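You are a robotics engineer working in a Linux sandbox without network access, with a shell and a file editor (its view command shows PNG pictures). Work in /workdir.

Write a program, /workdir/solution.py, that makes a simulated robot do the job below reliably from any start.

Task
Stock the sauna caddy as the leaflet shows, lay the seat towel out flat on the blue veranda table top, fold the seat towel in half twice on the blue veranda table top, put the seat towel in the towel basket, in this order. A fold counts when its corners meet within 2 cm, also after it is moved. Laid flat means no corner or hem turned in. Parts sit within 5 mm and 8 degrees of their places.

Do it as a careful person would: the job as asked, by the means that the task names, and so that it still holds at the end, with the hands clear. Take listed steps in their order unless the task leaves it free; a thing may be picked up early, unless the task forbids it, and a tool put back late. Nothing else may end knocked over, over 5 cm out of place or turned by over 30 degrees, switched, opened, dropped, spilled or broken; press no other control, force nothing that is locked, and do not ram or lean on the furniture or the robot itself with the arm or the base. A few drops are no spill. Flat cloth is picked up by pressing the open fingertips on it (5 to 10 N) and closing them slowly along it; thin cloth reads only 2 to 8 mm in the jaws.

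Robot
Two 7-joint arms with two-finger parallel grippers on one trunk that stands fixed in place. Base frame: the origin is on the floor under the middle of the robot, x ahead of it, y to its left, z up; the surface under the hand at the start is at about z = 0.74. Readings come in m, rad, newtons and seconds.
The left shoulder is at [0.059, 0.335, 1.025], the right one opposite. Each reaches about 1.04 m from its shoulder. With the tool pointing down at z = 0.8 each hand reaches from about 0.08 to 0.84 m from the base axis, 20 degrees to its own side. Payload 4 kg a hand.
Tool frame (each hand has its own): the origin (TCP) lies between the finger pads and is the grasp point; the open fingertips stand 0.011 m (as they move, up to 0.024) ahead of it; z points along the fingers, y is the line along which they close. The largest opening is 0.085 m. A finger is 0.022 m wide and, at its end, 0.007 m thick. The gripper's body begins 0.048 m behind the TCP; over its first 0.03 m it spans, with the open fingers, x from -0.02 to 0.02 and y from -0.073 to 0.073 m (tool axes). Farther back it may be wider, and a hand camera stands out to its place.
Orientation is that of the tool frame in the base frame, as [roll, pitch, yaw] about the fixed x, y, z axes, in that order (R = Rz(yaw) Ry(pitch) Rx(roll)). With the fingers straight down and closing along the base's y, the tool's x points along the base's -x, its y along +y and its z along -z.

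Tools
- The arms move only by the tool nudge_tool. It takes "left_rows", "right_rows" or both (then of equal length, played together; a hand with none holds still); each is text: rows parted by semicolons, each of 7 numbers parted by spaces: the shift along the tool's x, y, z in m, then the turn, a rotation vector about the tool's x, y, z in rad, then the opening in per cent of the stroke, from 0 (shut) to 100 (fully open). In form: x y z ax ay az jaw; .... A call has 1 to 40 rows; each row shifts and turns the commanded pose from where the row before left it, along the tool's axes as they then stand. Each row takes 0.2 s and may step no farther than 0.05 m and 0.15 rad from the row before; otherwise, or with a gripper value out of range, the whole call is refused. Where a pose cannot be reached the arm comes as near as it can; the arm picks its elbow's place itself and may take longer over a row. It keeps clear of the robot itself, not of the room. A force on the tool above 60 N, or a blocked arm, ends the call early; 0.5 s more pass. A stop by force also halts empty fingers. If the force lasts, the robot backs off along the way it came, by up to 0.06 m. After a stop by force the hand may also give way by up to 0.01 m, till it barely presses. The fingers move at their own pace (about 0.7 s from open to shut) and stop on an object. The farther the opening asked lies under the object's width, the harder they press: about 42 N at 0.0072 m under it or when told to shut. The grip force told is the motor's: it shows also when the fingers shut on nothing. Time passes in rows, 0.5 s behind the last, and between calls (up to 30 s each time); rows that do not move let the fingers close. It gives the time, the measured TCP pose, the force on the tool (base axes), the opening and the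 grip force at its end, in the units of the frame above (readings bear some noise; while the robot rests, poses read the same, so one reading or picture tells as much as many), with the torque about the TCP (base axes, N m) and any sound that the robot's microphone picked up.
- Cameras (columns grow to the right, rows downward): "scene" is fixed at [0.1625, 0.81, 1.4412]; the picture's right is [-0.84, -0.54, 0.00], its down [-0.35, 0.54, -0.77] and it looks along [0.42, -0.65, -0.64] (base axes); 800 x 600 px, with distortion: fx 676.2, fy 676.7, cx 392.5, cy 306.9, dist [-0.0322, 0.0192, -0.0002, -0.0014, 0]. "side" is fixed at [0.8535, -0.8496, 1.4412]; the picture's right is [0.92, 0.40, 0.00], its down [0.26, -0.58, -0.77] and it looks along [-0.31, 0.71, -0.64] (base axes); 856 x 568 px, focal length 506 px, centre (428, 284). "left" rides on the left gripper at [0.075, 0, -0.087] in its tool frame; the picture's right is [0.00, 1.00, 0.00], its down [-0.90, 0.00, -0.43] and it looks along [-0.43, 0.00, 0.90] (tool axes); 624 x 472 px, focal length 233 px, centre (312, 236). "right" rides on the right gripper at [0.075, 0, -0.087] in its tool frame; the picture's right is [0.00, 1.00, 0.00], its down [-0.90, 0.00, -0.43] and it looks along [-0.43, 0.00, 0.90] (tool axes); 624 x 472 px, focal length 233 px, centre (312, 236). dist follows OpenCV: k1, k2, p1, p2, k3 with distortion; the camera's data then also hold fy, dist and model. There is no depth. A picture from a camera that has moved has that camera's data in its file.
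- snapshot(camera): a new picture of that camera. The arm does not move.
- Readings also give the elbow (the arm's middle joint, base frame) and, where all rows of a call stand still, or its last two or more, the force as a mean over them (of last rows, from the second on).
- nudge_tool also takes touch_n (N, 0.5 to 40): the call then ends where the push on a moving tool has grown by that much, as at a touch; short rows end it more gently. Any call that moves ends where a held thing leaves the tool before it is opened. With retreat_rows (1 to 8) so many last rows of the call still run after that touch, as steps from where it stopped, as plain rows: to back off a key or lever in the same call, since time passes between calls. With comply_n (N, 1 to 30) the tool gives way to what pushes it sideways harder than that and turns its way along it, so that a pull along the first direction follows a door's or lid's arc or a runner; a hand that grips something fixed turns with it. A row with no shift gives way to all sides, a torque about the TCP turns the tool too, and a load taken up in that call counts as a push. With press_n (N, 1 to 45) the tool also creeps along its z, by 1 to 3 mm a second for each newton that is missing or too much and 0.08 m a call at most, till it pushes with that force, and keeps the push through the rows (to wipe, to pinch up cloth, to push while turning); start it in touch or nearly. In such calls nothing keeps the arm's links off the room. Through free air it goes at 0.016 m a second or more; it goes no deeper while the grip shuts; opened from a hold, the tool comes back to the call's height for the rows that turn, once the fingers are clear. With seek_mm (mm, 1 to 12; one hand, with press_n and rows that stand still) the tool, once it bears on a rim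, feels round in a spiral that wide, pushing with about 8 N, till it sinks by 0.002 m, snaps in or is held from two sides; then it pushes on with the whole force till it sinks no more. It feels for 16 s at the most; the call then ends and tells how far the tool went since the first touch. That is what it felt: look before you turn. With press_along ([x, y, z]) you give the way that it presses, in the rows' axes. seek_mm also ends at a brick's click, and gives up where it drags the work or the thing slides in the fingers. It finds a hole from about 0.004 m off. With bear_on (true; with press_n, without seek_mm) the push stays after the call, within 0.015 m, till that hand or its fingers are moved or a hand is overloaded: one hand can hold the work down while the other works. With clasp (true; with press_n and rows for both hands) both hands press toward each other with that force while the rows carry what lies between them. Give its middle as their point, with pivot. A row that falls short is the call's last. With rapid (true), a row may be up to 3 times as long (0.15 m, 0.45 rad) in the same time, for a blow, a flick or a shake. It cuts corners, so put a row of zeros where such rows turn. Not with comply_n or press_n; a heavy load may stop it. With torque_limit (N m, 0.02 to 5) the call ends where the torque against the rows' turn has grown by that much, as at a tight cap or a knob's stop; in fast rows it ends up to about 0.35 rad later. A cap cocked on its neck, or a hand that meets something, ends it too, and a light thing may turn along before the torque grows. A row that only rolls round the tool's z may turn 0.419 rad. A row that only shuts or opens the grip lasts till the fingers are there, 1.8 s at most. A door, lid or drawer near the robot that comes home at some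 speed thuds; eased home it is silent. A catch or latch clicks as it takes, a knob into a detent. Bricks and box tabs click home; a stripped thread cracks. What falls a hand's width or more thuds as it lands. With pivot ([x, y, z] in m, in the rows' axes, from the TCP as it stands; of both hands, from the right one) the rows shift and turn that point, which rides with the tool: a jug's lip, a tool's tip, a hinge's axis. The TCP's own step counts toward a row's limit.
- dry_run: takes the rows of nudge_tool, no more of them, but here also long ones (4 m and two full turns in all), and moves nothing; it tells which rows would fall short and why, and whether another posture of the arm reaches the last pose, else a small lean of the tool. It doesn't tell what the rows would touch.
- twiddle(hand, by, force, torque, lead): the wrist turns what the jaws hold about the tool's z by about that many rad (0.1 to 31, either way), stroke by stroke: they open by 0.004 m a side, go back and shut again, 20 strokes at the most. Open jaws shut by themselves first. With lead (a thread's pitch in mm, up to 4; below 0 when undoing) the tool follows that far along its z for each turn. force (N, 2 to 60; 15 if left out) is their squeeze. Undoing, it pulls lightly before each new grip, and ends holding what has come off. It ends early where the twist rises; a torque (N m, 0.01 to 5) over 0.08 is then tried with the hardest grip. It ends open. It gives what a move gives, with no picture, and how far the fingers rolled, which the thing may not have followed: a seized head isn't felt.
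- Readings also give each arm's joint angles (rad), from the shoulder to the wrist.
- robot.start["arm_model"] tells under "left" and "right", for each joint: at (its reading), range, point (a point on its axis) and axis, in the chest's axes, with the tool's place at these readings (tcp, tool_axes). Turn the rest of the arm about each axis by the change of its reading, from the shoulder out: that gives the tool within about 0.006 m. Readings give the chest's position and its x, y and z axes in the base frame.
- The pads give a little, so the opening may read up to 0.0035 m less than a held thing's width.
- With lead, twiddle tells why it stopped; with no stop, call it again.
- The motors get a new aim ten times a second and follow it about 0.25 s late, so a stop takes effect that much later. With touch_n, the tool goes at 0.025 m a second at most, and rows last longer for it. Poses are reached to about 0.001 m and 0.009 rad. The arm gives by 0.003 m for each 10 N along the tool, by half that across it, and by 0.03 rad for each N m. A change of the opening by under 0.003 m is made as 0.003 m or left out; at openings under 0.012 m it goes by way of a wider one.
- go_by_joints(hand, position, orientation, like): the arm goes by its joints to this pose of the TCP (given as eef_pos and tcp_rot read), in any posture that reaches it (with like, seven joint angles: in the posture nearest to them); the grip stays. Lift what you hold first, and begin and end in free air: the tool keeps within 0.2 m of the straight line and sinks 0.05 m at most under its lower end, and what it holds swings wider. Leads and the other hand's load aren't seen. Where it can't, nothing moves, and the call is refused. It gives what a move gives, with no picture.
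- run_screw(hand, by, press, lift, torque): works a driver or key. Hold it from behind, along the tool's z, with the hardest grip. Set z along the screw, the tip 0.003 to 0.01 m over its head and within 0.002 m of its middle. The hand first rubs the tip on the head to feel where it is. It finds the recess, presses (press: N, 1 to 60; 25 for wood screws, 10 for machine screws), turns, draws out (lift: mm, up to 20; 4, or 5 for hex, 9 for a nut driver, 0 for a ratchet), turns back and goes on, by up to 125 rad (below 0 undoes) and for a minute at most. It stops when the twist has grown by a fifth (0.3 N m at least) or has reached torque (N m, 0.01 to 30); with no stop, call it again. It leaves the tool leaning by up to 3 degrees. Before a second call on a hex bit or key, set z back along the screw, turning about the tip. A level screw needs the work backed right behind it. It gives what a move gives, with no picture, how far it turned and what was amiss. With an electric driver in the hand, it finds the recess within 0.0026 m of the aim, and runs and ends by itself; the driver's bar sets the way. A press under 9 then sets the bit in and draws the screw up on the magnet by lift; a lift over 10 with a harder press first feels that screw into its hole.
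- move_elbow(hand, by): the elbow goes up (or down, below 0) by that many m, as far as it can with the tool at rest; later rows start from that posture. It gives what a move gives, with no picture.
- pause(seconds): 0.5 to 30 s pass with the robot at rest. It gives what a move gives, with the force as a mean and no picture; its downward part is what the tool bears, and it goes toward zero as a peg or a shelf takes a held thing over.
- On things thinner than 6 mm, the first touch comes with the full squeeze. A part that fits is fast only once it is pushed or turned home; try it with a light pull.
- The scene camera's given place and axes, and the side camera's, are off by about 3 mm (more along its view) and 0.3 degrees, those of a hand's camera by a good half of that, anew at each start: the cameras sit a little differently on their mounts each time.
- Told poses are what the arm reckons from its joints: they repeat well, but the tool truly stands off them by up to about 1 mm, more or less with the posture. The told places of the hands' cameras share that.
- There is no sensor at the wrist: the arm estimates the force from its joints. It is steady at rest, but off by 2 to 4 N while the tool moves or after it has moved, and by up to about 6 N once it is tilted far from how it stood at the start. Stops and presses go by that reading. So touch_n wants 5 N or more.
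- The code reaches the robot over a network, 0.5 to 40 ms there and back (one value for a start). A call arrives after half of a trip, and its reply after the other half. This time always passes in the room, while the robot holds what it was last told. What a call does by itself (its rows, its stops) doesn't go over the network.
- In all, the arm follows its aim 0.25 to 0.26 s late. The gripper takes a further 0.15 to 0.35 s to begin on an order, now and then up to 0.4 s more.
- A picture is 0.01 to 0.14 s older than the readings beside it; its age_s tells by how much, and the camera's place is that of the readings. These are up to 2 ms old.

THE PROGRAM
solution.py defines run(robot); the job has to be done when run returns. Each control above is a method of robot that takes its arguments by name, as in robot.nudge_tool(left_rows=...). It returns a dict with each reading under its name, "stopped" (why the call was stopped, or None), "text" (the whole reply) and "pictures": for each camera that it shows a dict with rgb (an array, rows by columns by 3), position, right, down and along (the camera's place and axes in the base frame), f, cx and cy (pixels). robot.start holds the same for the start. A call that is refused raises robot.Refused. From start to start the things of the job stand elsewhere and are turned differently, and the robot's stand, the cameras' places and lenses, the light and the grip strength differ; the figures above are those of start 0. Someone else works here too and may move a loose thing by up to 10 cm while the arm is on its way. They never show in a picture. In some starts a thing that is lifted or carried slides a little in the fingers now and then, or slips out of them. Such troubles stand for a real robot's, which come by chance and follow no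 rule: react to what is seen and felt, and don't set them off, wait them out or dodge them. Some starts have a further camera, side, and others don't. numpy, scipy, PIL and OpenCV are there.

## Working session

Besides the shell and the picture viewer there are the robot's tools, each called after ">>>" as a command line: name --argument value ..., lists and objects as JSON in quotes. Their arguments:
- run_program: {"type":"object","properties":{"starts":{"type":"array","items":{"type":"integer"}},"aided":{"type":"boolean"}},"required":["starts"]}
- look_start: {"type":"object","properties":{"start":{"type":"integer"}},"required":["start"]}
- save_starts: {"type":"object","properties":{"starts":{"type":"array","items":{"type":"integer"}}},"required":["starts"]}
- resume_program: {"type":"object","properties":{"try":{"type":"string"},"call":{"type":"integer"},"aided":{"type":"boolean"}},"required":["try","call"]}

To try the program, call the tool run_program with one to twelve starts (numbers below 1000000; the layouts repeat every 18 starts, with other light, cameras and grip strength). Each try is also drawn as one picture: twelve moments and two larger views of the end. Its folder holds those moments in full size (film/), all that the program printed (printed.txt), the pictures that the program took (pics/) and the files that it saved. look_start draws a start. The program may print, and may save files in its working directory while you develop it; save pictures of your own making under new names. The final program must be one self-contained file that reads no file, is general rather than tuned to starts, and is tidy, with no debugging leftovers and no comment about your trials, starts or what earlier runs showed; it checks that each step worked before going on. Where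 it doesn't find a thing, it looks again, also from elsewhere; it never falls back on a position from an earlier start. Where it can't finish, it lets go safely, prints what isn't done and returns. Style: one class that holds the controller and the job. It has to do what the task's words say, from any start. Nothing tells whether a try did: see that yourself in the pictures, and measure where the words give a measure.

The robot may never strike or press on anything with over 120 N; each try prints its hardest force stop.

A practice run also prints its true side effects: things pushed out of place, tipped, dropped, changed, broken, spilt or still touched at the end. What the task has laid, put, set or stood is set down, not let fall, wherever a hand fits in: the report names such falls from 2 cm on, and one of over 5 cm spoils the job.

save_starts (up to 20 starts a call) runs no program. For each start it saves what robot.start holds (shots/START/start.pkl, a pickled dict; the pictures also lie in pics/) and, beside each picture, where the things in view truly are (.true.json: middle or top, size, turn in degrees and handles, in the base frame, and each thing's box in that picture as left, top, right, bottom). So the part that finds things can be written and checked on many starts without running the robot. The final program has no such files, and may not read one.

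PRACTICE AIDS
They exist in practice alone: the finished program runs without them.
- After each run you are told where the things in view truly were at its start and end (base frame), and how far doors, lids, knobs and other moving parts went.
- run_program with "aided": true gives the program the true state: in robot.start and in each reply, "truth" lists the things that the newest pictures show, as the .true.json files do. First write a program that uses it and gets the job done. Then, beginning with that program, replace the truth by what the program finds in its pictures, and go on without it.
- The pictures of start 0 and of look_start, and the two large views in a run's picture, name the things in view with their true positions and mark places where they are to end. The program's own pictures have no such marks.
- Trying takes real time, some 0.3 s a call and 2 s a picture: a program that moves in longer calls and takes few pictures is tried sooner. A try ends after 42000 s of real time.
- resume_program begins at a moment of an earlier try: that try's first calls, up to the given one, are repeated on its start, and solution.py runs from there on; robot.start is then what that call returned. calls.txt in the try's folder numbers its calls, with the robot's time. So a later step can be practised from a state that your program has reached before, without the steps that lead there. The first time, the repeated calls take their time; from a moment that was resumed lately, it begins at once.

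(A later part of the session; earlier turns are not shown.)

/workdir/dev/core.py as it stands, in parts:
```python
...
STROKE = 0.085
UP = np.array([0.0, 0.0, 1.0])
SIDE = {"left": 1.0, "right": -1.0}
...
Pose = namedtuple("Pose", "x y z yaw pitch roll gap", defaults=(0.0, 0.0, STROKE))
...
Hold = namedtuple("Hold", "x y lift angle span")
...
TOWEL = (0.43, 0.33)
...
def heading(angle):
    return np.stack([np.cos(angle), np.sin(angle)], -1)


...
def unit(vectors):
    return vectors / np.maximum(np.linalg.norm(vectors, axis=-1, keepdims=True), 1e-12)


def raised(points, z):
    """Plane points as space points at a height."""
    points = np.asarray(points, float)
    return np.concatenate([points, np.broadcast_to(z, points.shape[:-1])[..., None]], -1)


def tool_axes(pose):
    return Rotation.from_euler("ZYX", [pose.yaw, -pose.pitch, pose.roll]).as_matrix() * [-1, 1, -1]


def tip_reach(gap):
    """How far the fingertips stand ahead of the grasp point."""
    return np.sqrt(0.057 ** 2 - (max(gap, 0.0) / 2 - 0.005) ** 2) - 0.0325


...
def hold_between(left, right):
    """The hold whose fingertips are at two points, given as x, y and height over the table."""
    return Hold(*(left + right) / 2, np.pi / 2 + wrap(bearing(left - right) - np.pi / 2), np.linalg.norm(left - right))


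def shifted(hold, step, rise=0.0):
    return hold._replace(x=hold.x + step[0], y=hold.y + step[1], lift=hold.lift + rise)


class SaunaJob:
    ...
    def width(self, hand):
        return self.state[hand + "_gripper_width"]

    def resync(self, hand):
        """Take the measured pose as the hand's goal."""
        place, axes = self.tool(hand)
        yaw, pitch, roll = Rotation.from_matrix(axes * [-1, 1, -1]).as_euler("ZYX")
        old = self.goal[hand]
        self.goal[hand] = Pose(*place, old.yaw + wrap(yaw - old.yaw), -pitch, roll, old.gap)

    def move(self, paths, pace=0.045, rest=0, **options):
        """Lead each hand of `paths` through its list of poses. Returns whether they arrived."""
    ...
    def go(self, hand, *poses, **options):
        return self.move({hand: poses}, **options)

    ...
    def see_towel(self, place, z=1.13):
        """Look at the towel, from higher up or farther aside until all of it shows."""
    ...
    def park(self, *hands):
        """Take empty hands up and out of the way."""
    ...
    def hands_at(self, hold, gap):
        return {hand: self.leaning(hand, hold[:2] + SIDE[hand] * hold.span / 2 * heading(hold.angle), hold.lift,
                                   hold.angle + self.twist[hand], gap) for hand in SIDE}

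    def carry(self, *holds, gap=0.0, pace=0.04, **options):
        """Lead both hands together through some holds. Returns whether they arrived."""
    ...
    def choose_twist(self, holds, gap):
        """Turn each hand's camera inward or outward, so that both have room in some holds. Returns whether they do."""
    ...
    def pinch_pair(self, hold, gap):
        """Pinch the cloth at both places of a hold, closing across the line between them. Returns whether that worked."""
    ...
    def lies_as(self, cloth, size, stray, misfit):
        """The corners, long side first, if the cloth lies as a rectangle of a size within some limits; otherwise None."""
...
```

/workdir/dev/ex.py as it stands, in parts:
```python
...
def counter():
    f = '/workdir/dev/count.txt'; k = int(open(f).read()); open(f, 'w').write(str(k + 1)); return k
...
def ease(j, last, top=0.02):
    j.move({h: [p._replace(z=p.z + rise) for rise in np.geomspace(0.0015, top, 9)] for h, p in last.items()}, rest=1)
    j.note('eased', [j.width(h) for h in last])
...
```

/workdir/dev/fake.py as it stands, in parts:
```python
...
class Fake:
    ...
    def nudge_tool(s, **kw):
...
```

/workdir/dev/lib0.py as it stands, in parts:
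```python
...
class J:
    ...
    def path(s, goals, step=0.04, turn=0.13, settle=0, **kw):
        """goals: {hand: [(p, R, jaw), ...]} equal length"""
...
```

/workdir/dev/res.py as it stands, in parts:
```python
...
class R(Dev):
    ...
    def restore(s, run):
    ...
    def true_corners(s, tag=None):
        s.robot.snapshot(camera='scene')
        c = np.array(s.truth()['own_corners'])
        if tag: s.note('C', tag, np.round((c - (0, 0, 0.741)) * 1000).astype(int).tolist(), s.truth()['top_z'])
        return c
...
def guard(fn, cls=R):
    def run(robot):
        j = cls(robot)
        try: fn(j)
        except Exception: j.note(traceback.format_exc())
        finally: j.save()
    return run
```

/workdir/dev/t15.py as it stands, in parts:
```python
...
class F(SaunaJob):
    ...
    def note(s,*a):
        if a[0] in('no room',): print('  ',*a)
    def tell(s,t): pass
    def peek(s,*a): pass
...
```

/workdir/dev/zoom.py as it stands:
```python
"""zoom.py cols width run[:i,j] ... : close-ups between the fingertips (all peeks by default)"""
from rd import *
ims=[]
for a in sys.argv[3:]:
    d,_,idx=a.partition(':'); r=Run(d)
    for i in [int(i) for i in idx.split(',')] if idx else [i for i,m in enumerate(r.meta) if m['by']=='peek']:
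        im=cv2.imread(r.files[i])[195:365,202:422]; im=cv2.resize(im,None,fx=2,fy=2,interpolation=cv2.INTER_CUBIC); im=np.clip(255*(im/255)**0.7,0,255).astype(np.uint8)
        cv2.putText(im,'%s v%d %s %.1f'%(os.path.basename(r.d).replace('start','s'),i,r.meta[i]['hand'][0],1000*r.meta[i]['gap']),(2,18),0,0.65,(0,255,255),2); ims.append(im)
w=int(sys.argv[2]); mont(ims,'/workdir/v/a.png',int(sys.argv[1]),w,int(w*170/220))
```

>>> resume_program --try "015_start11" --call 245 --aided true

```text
start 11: the program ran to its end; ended at 474 s after 29 calls; force stops 0; side effects: none; picture: runs/020_start11/film.png
truly, at the start (base frame, m): sauna caddy middle [0.518, 0.431, 0.751], turned -89.0 degrees; brown scent bottle middle [0.473, 0.252, 0.785], turned -10.0 degrees; green scent bottle middle [0.456, 0.054, 0.785], turned 76.0 degrees; grey scent bottle middle [0.583, 0.138, 0.785], turned 20.0 degrees; foot balm pot middle [0.299, 0.191, 0.766], turned 135.0 degrees; round yellow soap middle [0.364, 0.019, 0.758], turned -65.0 degrees; round bath brush middle [0.482, 0.181, 0.773], turned -59.0 degrees; berry cordial can middle [0.591, 0.212, 0.786], turned 46.0 degrees; berry cordial can middle [0.641, -0.006, 0.786], turned 26.0 degrees; seat towel middle [0.446, -0.115, 0.759], its own corners [[0.456, -0.01, 0.741], [0.511, -0.158, 0.741], [0.392, -0.23, 0.742], [0.347, -0.063, 0.756]], 27% lying open; blue veranda table top top [0.62, -0.05, 0.74], turned -90.0 degrees; towel basket top [0.538, -0.43, 0.745], turned -114.0 degrees; towel basket middle [0.538, -0.43, 0.76], turned -114.0 degrees; sauna caddy leaflet middle [0.83, 0.223, 0.873], turned -95.0 degrees
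truly, at the end (base frame, m): sauna caddy middle [0.518, 0.431, 0.751], turned -89.0 degrees; brown scent bottle middle [0.561, 0.468, 0.793], turned -92.0 degrees; green scent bottle middle [0.563, 0.397, 0.793], turned 136.0 degrees; grey scent bottle middle [0.483, 0.466, 0.793], turned 19.0 degrees; foot balm pot middle [0.484, 0.395, 0.774], turned 135.0 degrees; round yellow soap middle [0.405, 0.463, 0.766], turned -65.0 degrees; round bath brush middle [0.407, 0.393, 0.781], turned -59.0 degrees; berry cordial can middle [0.639, 0.399, 0.794], turned 39.0 degrees; berry cordial can middle [0.637, 0.47, 0.794], turned 25.0 degrees; seat towel middle [0.453, 0.135, 0.747], its own corners [[0.584, 0.183, 0.747], [0.578, 0.187, 0.741], [0.405, 0.028, 0.741], [0.575, 0.195, 0.749]], 27% lying open; blue veranda table top top [0.62, -0.05, 0.74], turned -90.0 degrees; towel basket top [0.538, -0.43, 0.745], turned -114.0 degrees; towel basket middle [0.538, -0.43, 0.76], turned -114.0 degrees; sauna caddy leaflet middle [0.83, 0.223, 0.873], turned -95.0 degrees
```

>>> resume_program --try "015_start11" --call 245 --aided true

```text
start 11: the program ran to its end; ended at 474 s after 29 calls; force stops 0; side effects: none; picture: runs/021_start11/film.png
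truly, at the start (base frame, m): sauna caddy middle [0.518, 0.431, 0.751], turned -89.0 degrees; brown scent bottle middle [0.473, 0.252, 0.785], turned -10.0 degrees; green scent bottle middle [0.456, 0.054, 0.785], turned 76.0 degrees; grey scent bottle middle [0.583, 0.138, 0.785], turned 20.0 degrees; foot balm pot middle [0.299, 0.191, 0.766], turned 135.0 degrees; round yellow soap middle [0.364, 0.019, 0.758], turned -65.0 degrees; round bath brush middle [0.482, 0.181, 0.773], turned -59.0 degrees; berry cordial can middle [0.591, 0.212, 0.786], turned 46.0 degrees; berry cordial can middle [0.641, -0.006, 0.786], turned 26.0 degrees; seat towel middle [0.446, -0.115, 0.759], its own corners [[0.456, -0.01, 0.741], [0.511, -0.158, 0.741], [0.392, -0.23, 0.742], [0.347, -0.063, 0.756]], 27% lying open; blue veranda table top top [0.62, -0.05, 0.74], turned -90.0 degrees; towel basket top [0.538, -0.43, 0.745], turned -114.0 degrees; towel basket middle [0.538, -0.43, 0.76], turned -114.0 degrees; sauna caddy leaflet middle [0.83, 0.223, 0.873], turned -95.0 degrees
truly, at the end (base frame, m): sauna caddy middle [0.518, 0.431, 0.751], turned -89.0 degrees; brown scent bottle middle [0.561, 0.468, 0.793], turned -92.0 degrees; green scent bottle middle [0.563, 0.397, 0.793], turned 136.0 degrees; grey scent bottle middle [0.483, 0.466, 0.793], turned 19.0 degrees; foot balm pot middle [0.484, 0.395, 0.774], turned 135.0 degrees; round yellow soap middle [0.405, 0.463, 0.766], turned -65.0 degrees; round bath brush middle [0.407, 0.393, 0.781], turned -59.0 degrees; berry cordial can middle [0.639, 0.399, 0.794], turned 39.0 degrees; berry cordial can middle [0.637, 0.47, 0.794], turned 25.0 degrees; seat towel middle [0.479, 0.118, 0.744], its own corners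 [[0.589, 0.193, 0.744], [0.582, 0.195, 0.743], [0.579, 0.182, 0.759], [0.578, 0.199, 0.763]], 26% lying open; blue veranda table top top [0.62, -0.05, 0.74], turned -90.0 degrees; towel basket top [0.538, -0.43, 0.745], turned -114.0 degrees; towel basket middle [0.538, -0.43, 0.76], turned -114.0 degrees; sauna caddy leaflet middle [0.83, 0.223, 0.873], turned -95.0 degrees
```

>>> resume_program --try "015_start11" --call 245 --aided true

```text
start 11: the program ran to its end; ended at 475 s after 26 calls; force stops 0; side effects: none; picture: runs/022_start11/film.png
truly, at the start (base frame, m): sauna caddy middle [0.518, 0.431, 0.751], turned -89.0 degrees; brown scent bottle middle [0.473, 0.252, 0.785], turned -10.0 degrees; green scent bottle middle [0.456, 0.054, 0.785], turned 76.0 degrees; grey scent bottle middle [0.583, 0.138, 0.785], turned 20.0 degrees; foot balm pot middle [0.299, 0.191, 0.766], turned 135.0 degrees; round yellow soap middle [0.364, 0.019, 0.758], turned -65.0 degrees; round bath brush middle [0.482, 0.181, 0.773], turned -59.0 degrees; berry cordial can middle [0.591, 0.212, 0.786], turned 46.0 degrees; berry cordial can middle [0.641, -0.006, 0.786], turned 26.0 degrees; seat towel middle [0.446, -0.115, 0.759], its own corners [[0.456, -0.01, 0.741], [0.511, -0.158, 0.741], [0.392, -0.23, 0.742], [0.347, -0.063, 0.756]], 27% lying open; blue veranda table top top [0.62, -0.05, 0.74], turned -90.0 degrees; towel basket top [0.538, -0.43, 0.745], turned -114.0 degrees; towel basket middle [0.538, -0.43, 0.76], turned -114.0 degrees; sauna caddy leaflet middle [0.83, 0.223, 0.873], turned -95.0 degrees
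truly, at the end (base frame, m): sauna caddy middle [0.518, 0.431, 0.751], turned -89.0 degrees; brown scent bottle middle [0.561, 0.468, 0.793], turned -92.0 degrees; green scent bottle middle [0.563, 0.397, 0.793], turned 136.0 degrees; grey scent bottle middle [0.483, 0.466, 0.793], turned 19.0 degrees; foot balm pot middle [0.484, 0.395, 0.774], turned 135.0 degrees; round yellow soap middle [0.405, 0.463, 0.766], turned -65.0 degrees; round bath brush middle [0.407, 0.393, 0.781], turned -59.0 degrees; berry cordial can middle [0.639, 0.399, 0.794], turned 39.0 degrees; berry cordial can middle [0.637, 0.47, 0.794], turned 25.0 degrees; seat towel middle [0.488, 0.001, 0.744], its own corners [[0.601, 0.08, 0.748], [0.555, 0.08, 0.741], [0.585, 0.079, 0.747], [0.591, 0.068, 0.741]], 28% lying open; blue veranda table top top [0.62, -0.05, 0.74], turned -90.0 degrees; towel basket top [0.538, -0.43, 0.745], turned -114.0 degrees; towel basket middle [0.538, -0.43, 0.76], turned -114.0 degrees; sauna caddy leaflet middle [0.83, 0.223, 0.873], turned -95.0 degrees
```

```bash
cd /workdir; for r in 020 021 022; do tail -n +6 runs/${r}_start11/log.txt | grep -v " T " | cut -d']' -f2- | cut -c1-200; done; python dev/zoom.py 6 290 020_start11 021_start11 022_start11
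```

```text
 VAR classic [0.03]
 sheet [ 8. -0.  5.  3.] stray 4.7 area 1.037
 squeeze 0.0 [(0.0025, 5.5), (0.0076, 7.0)]
 eased [0.0025, 0.0025]
 C eased [[583, 184, 7], [577, 184, 0], [569, -141, 0], [567, -116, 23]] 0.768
 C down [[582, 185, 9], [574, 188, 4], [451, -14, 0], [571, 166, 21]] 0.784
 C open [[584, 183, 6], [576, 187, 1], [433, 0, 0], [571, 191, 12]] 0.784
 C skim [[584, 183, 6], [577, 187, 0], [406, 28, 0], [575, 195, 8]] 0.784
 sheet [11. -1.  4. 40.] stray 44.9 area 1.114
 C quarter [[584, 183, 6], [578, 187, 0], [405, 28, 0], [575, 195, 8]] 0.783
 VAR classic [0.05]
 sheet [ 8. -0.  5.  3.] stray 4.7 area 1.037
 squeeze 0.0 [(0.0068, 3.3), (0.0086, 5.4)]
 eased [0.0065, 0.0076]
 C eased [[588, 183, 6], [582, 183, 0], [572, -96, 12], [573, -97, 17]] 0.781
 C down [[587, 186, 7], [580, 188, 3], [578, 143, 7], [577, 143, 11]] 0.772
 C open [[589, 193, 6], [582, 195, 4], [574, 164, 27], [562, 162, 35]] 0.776
 C skim [[589, 193, 3], [582, 195, 0], [579, 183, 16], [583, 202, 12]] 0.763
 sheet [ 5. 12.  7.  1.] stray 3.7 area 1.086
 C quarter [[589, 193, 3], [582, 195, 2], [579, 182, 18], [578, 199, 22]] 0.763
 VAR middle [0.07, 8]
 sheet [ 8. -0.  5.  3.] stray 4.7 area 1.037
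 pressed [(0.004, 8.5), (0.004, 8.1)]
 C g2 [[585, 160, 2], [572, 170, 2], [581, -106, 0], [581, -110, 3]] 0.771
 eased [0.0036, 0.004]
 C hung [[609, 158, 43], [576, 137, 11], [587, 158, 39], [591, 148, 41]] 0.945
 C brush [[604, 153, 0], [558, 138, 0], [588, 130, 8], [595, 113, 0]] 0.889
 C down [[609, 90, 7], [562, 93, 0], [594, 88, 6], [600, 76, 0]] 0.778
 sheet [ 4. 36. 11.  7.] stray 33.0 area 1.156
 C quarter [[601, 80, 7], [555, 80, 0], [585, 79, 6], [591, 68, 0]] 0.758
```

View /workdir/v/a.png

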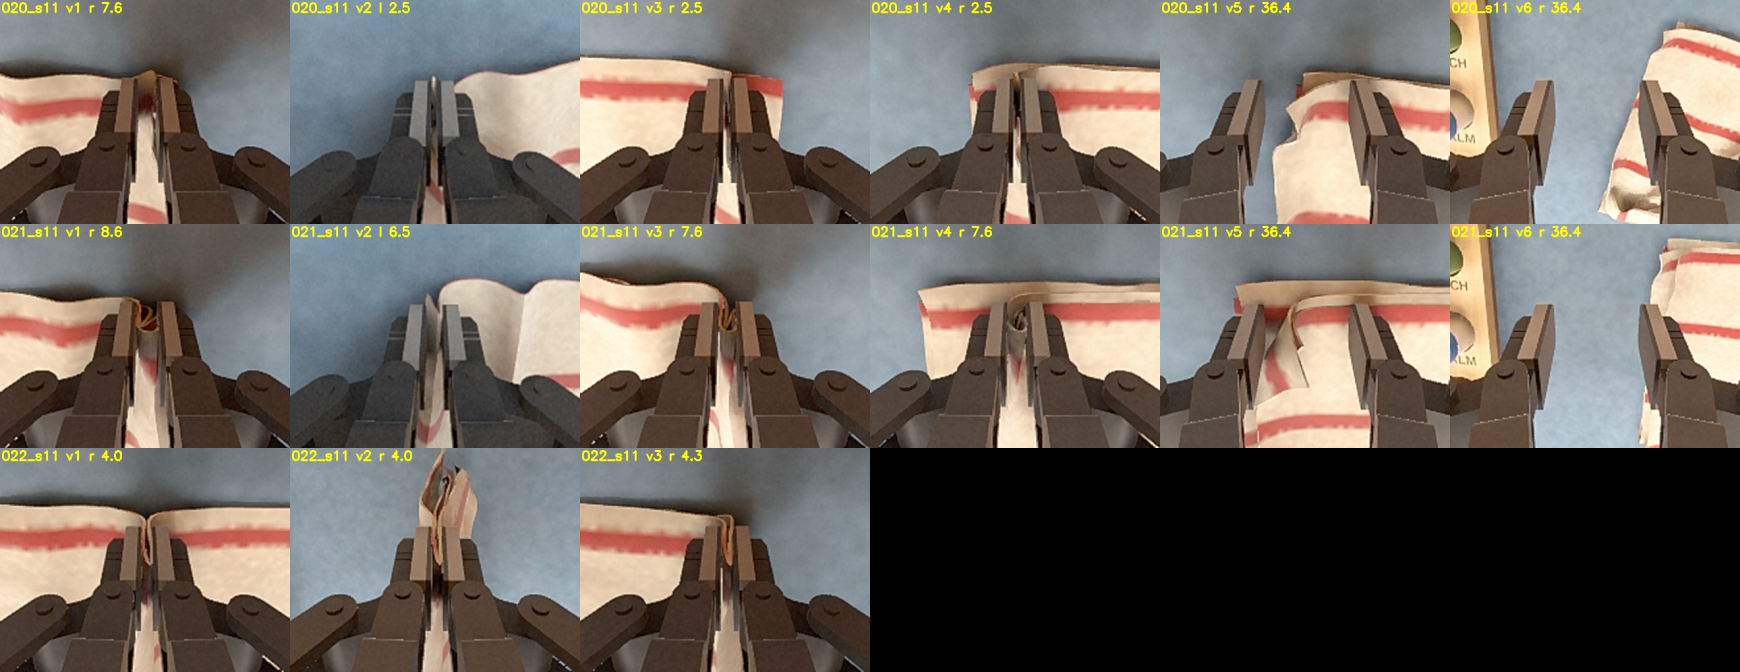

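```bash
cd /workdir
grep -E "sheet|pressed|eased" runs/022_start11/log.txt | cut -c1-60
cat >> dev/ex.py <<'EOF'
def pressed(j, poses, final, force=7, drift=0.0):
    """touch, then close under a steady push"""
    for hand, pose in poses.items(): j.go(hand, pose._replace(z=pose.z - 0.008), touch_n=6)
    gap = next(iter(poses.values())).gap
    gaps = np.r_[np.linspace(gap, final, 2 + int((gap - final) / 0.007)), final, final]
    j.state = j.robot.nudge_tool(**{h + '_rows': '; '.join(f'{0.001 * (-1) ** k} 0 0 0 0 0 {100 * g / STROKE:.1f}' for k, g in enumerate(gaps)) for h in poses}, press_n=force)
    j.note('pressed', final, [(j.width(h), j.state[h + '_ft_force'][2]) for h in poses])
    for h in poses: j.resync(h); j.goal[h] = j.goal[h]._replace(gap=final)
    return {h: j.goal[h] for h in poses}
def leaned(j, hold, gap, lean):
    """hands at a hold, leaning toward -y about the fingertips"""
    out = {}
    for h, p in j.hands_at(hold, gap).items():
        q = p._replace(roll=lean * np.sign(np.cos(p.yaw))); shift = tip_reach(gap) * (tool_axes(p)[:, 2] - tool_axes(q)[:, 2])
        out[h] = Pose(*(q[:3] + shift + (gap / 2 + 0.007) * abs(np.sin(lean)) * UP), *q[3:])
    return out
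def along(j, steps, **k):
    P = [leaned(j, *s) for s in steps]; j.hold = steps[-1][0]
    return j.move({h: [p[h] for p in P] for h in SIDE}, **k)
EOF
cat > dev/ir5.py <<'EOF'
from ex import *
def middle(j, extra, gap, lean):
    corners = j.lies_as(j.see_towel(j.site, 1.05), (TOWEL[1], TOWEL[0] / 2), 0.03, 0.04)
    near, far = sorted(((corners[0] + corners[1]) / 2, (corners[2] + corners[3]) / 2), key=lambda end: end[0]); way = heading(-np.pi / 2)
    inset = 0.014 * unit(far - near); grip = hold_between(*raised([near + inset, far - inset], 0.0))
    length = TOWEL[1] / 2 - 0.4 * (gap + extra)
    end = Hold(*(j.site + length / 2 * way), 0.006, np.pi, grip.span); j.choose_twist([grip, end], 0.085)
    def pinch(poses, press=True):
        last = pressed(j, poses, 0.085 - extra); j.true_corners('g1')
        small = j.hands_at(grip, gap)
        j.move({h: [p._replace(z=p.z + 0.02), p._replace(z=p.z + 0.02, gap=gap)] for h, p in last.items()}, rest=3); j.peek('right')
        last = pressed(j, small, 0.0); j.true_corners('g2'); j.peek('right'); ease(j, last); j.peek('right')
        return True
    j.pinch = pinch
    j.pinch_pair(grip, 0.085)
    high = shifted(end, -(length + 0.06) * way, length + 0.03)
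    j.carry(j.hold._replace(lift=0.05), j.hold._replace(lift=high.lift), high, rest=5); j.true_corners('hung'); j.peek('right')
    j.carry(high._replace(lift=length + 0.01), shifted(end, -length * way, length - 0.025), pace=0.02)
    along(j, [(shifted(end, -0.07 * way, 0.06), 0.0, lean), (shifted(end, -0.02 * way, 0.015), 0.0, lean), (end, 0.0, lean)], pace=0.025); j.true_corners('down'); j.peek('right')
    along(j, [(shifted(end, 0.025 * way), 0.02, lean)], rest=3)
    along(j, [(shifted(end, 0.04 * way, 0.03), 0.02, lean), (shifted(end, 0.04 * way, 0.15), 0.02, 0.0)]); j.park(*SIDE)
def main(j):
    j.restore('012_start11'); k = counter(); f, *args = VARIANTS[k % len(VARIANTS)]
    j.note('VAR', f.__name__, args); f(j, *args)
    j.lies_as(j.see_towel(j.site, 1.0), np.array(TOWEL) / 2, 0.03, 0.04); j.tell('quarter'); j.true_corners('quarter')
VARIANTS = [(middle, 0.015, 0.036, 0.6), (middle, 0.022, 0.028, 0.0)]
run = guard(main)
EOF
echo 0 > dev/count.txt
python - <<'EOF'
import sys; sys.path.insert(0,'/workdir/dev')
from core import *
print(tool_axes(Pose(0,0,0,0,0,0.6))[:,2], tool_axes(Pose(0,0,0,-np.pi,0,-0.6))[:,2])
EOF
```

```text
[2 v0 t430 r1] sheet [ 8. -0.  5.  3.] stray 4.7 area 1.037
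[9 v0 t454 r36] pressed [(0.004, 8.5), (0.004, 8.1)]
[11 v0 t456 r50] eased [0.0036, 0.004]
[25 v4 t475 r107] sheet [ 4. 36. 11.  7.] stray 33.0 area 1.
[-0.          0.56464247 -0.82533561] [-6.91487598e-17  5.64642473e-01 -8.25335615e-01]
```

```bash
cd /workdir; cat solution.py; cat dev/ir5.py; cat dev/ex.py; cat dev/count.txt
```

```text
import sys; sys.path.insert(0, '/workdir/dev')
from ir5 import run
from ex import *
def middle(j, extra, gap, lean):
    corners = j.lies_as(j.see_towel(j.site, 1.05), (TOWEL[1], TOWEL[0] / 2), 0.03, 0.04)
    near, far = sorted(((corners[0] + corners[1]) / 2, (corners[2] + corners[3]) / 2), key=lambda end: end[0]); way = heading(-np.pi / 2)
    inset = 0.014 * unit(far - near); grip = hold_between(*raised([near + inset, far - inset], 0.0))
    length = TOWEL[1] / 2 - 0.4 * (gap + extra)
    end = Hold(*(j.site + length / 2 * way), 0.006, np.pi, grip.span); j.choose_twist([grip, end], 0.085)
    def pinch(poses, press=True):
        last = pressed(j, poses, 0.085 - extra); j.true_corners('g1')
        small = j.hands_at(grip, gap)
        j.move({h: [p._replace(z=p.z + 0.02), p._replace(z=p.z + 0.02, gap=gap)] for h, p in last.items()}, rest=3); j.peek('right')
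        last = pressed(j, small, 0.0); j.true_corners('g2'); j.peek('right'); ease(j, last); j.peek('right')
        return True
    j.pinch = pinch
    j.pinch_pair(grip, 0.085)
    high = shifted(end, -(length + 0.06) * way, length + 0.03)
    j.carry(j.hold._replace(lift=0.05), j.hold._replace(lift=high.lift), high, rest=5); j.true_corners('hung'); j.peek('right')
    j.carry(high._replace(lift=length + 0.01), shifted(end, -length * way, length - 0.025), pace=0.02)
    along(j, [(shifted(end, -0.07 * way, 0.06), 0.0, lean), (shifted(end, -0.02 * way, 0.015), 0.0, lean), (end, 0.0, lean)], pace=0.025); j.true_corners('down'); j.peek('right')
    along(j, [(shifted(end, 0.025 * way), 0.02, lean)], rest=3)
    along(j, [(shifted(end, 0.04 * way, 0.03), 0.02, lean), (shifted(end, 0.04 * way, 0.15), 0.02, 0.0)]); j.park(*SIDE)
def main(j):
    j.restore('012_start11'); k = counter(); f, *args = VARIANTS[k % len(VARIANTS)]
    j.note('VAR', f.__name__, args); f(j, *args)
    j.lies_as(j.see_towel(j.site, 1.0), np.array(TOWEL) / 2, 0.03, 0.04); j.tell('quarter'); j.true_corners('quarter')
VARIANTS = [(middle, 0.015, 0.036, 0.6), (middle, 0.022, 0.028, 0.0)]
run = guard(main)
from res import *
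def counter():
    f = '/workdir/dev/count.txt'; k = int(open(f).read()); open(f, 'w').write(str(k + 1)); return k
def squeeze(j, poses, final, depth=0.0035, drift=(0.0, 0.0), touch=True):
    """press and close to a final gap"""
    closing = {}
    for hand, pose in poses.items():
        if touch: j.go(hand, pose._replace(z=pose.z - 0.008), touch_n=6)
        level = j.tool(hand)[0][2] - depth if touch else pose.z
        gaps = np.linspace(pose.gap, final, 2 + int((pose.gap - final) / 0.0055))
        sag = np.array([tip_reach(g) for g in gaps]); levels = level + 0.85 * np.r_[0, sag[:-1] - sag[0]]
        shut = np.r_[0, pose.gap - gaps[:-1]]
        closing[hand] = [pose._replace(x=pose.x + 0.001 * (k % 2) + drift[0] * d, y=pose.y + drift[1] * d, z=z, gap=gap) for k, (z, gap, d) in enumerate(zip(levels, gaps, shut))]
    j.move(closing, rest=3)
    j.note('squeeze', round(final, 3), [(j.width(h), j.state[h + '_ft_force'][2]) for h in poses])
    return {h: p[-1] for h, p in closing.items()}
def ease(j, last, top=0.02):
    j.move({h: [p._replace(z=p.z + rise) for rise in np.geomspace(0.0015, top, 9)] for h, p in last.items()}, rest=1)
    j.note('eased', [j.width(h) for h in last])
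def pressed(j, poses, final, force=7, drift=0.0):
    """touch, then close under a steady push"""
    for hand, pose in poses.items(): j.go(hand, pose._replace(z=pose.z - 0.008), touch_n=6)
    gap = next(iter(poses.values())).gap
    gaps = np.r_[np.linspace(gap, final, 2 + int((gap - final) / 0.007)), final, final]
    j.state = j.robot.nudge_tool(**{h + '_rows': '; '.join(f'{0.001 * (-1) ** k} 0 0 0 0 0 {100 * g / STROKE:.1f}' for k, g in enumerate(gaps)) for h in poses}, press_n=force)
    j.note('pressed', final, [(j.width(h), j.state[h + '_ft_force'][2]) for h in poses])
    for h in poses: j.resync(h); j.goal[h] = j.goal[h]._replace(gap=final)
    return {h: j.goal[h] for h in poses}
def leaned(j, hold, gap, lean):
    """hands at a hold, leaning toward -y about the fingertips"""
    out = {}
    for h, p in j.hands_at(hold, gap).items():
        q = p._replace(roll=lean * np.sign(np.cos(p.yaw))); shift = tip_reach(gap) * (tool_axes(p)[:, 2] - tool_axes(q)[:, 2])
        out[h] = Pose(*(q[:3] + shift + (gap / 2 + 0.007) * abs(np.sin(lean)) * UP), *q[3:])
    return out
def along(j, steps, **k):
    P = [leaned(j, *s) for s in steps]; j.hold = steps[-1][0]
    return j.move({h: [p[h] for p in P] for h in SIDE}, **k)
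0
```

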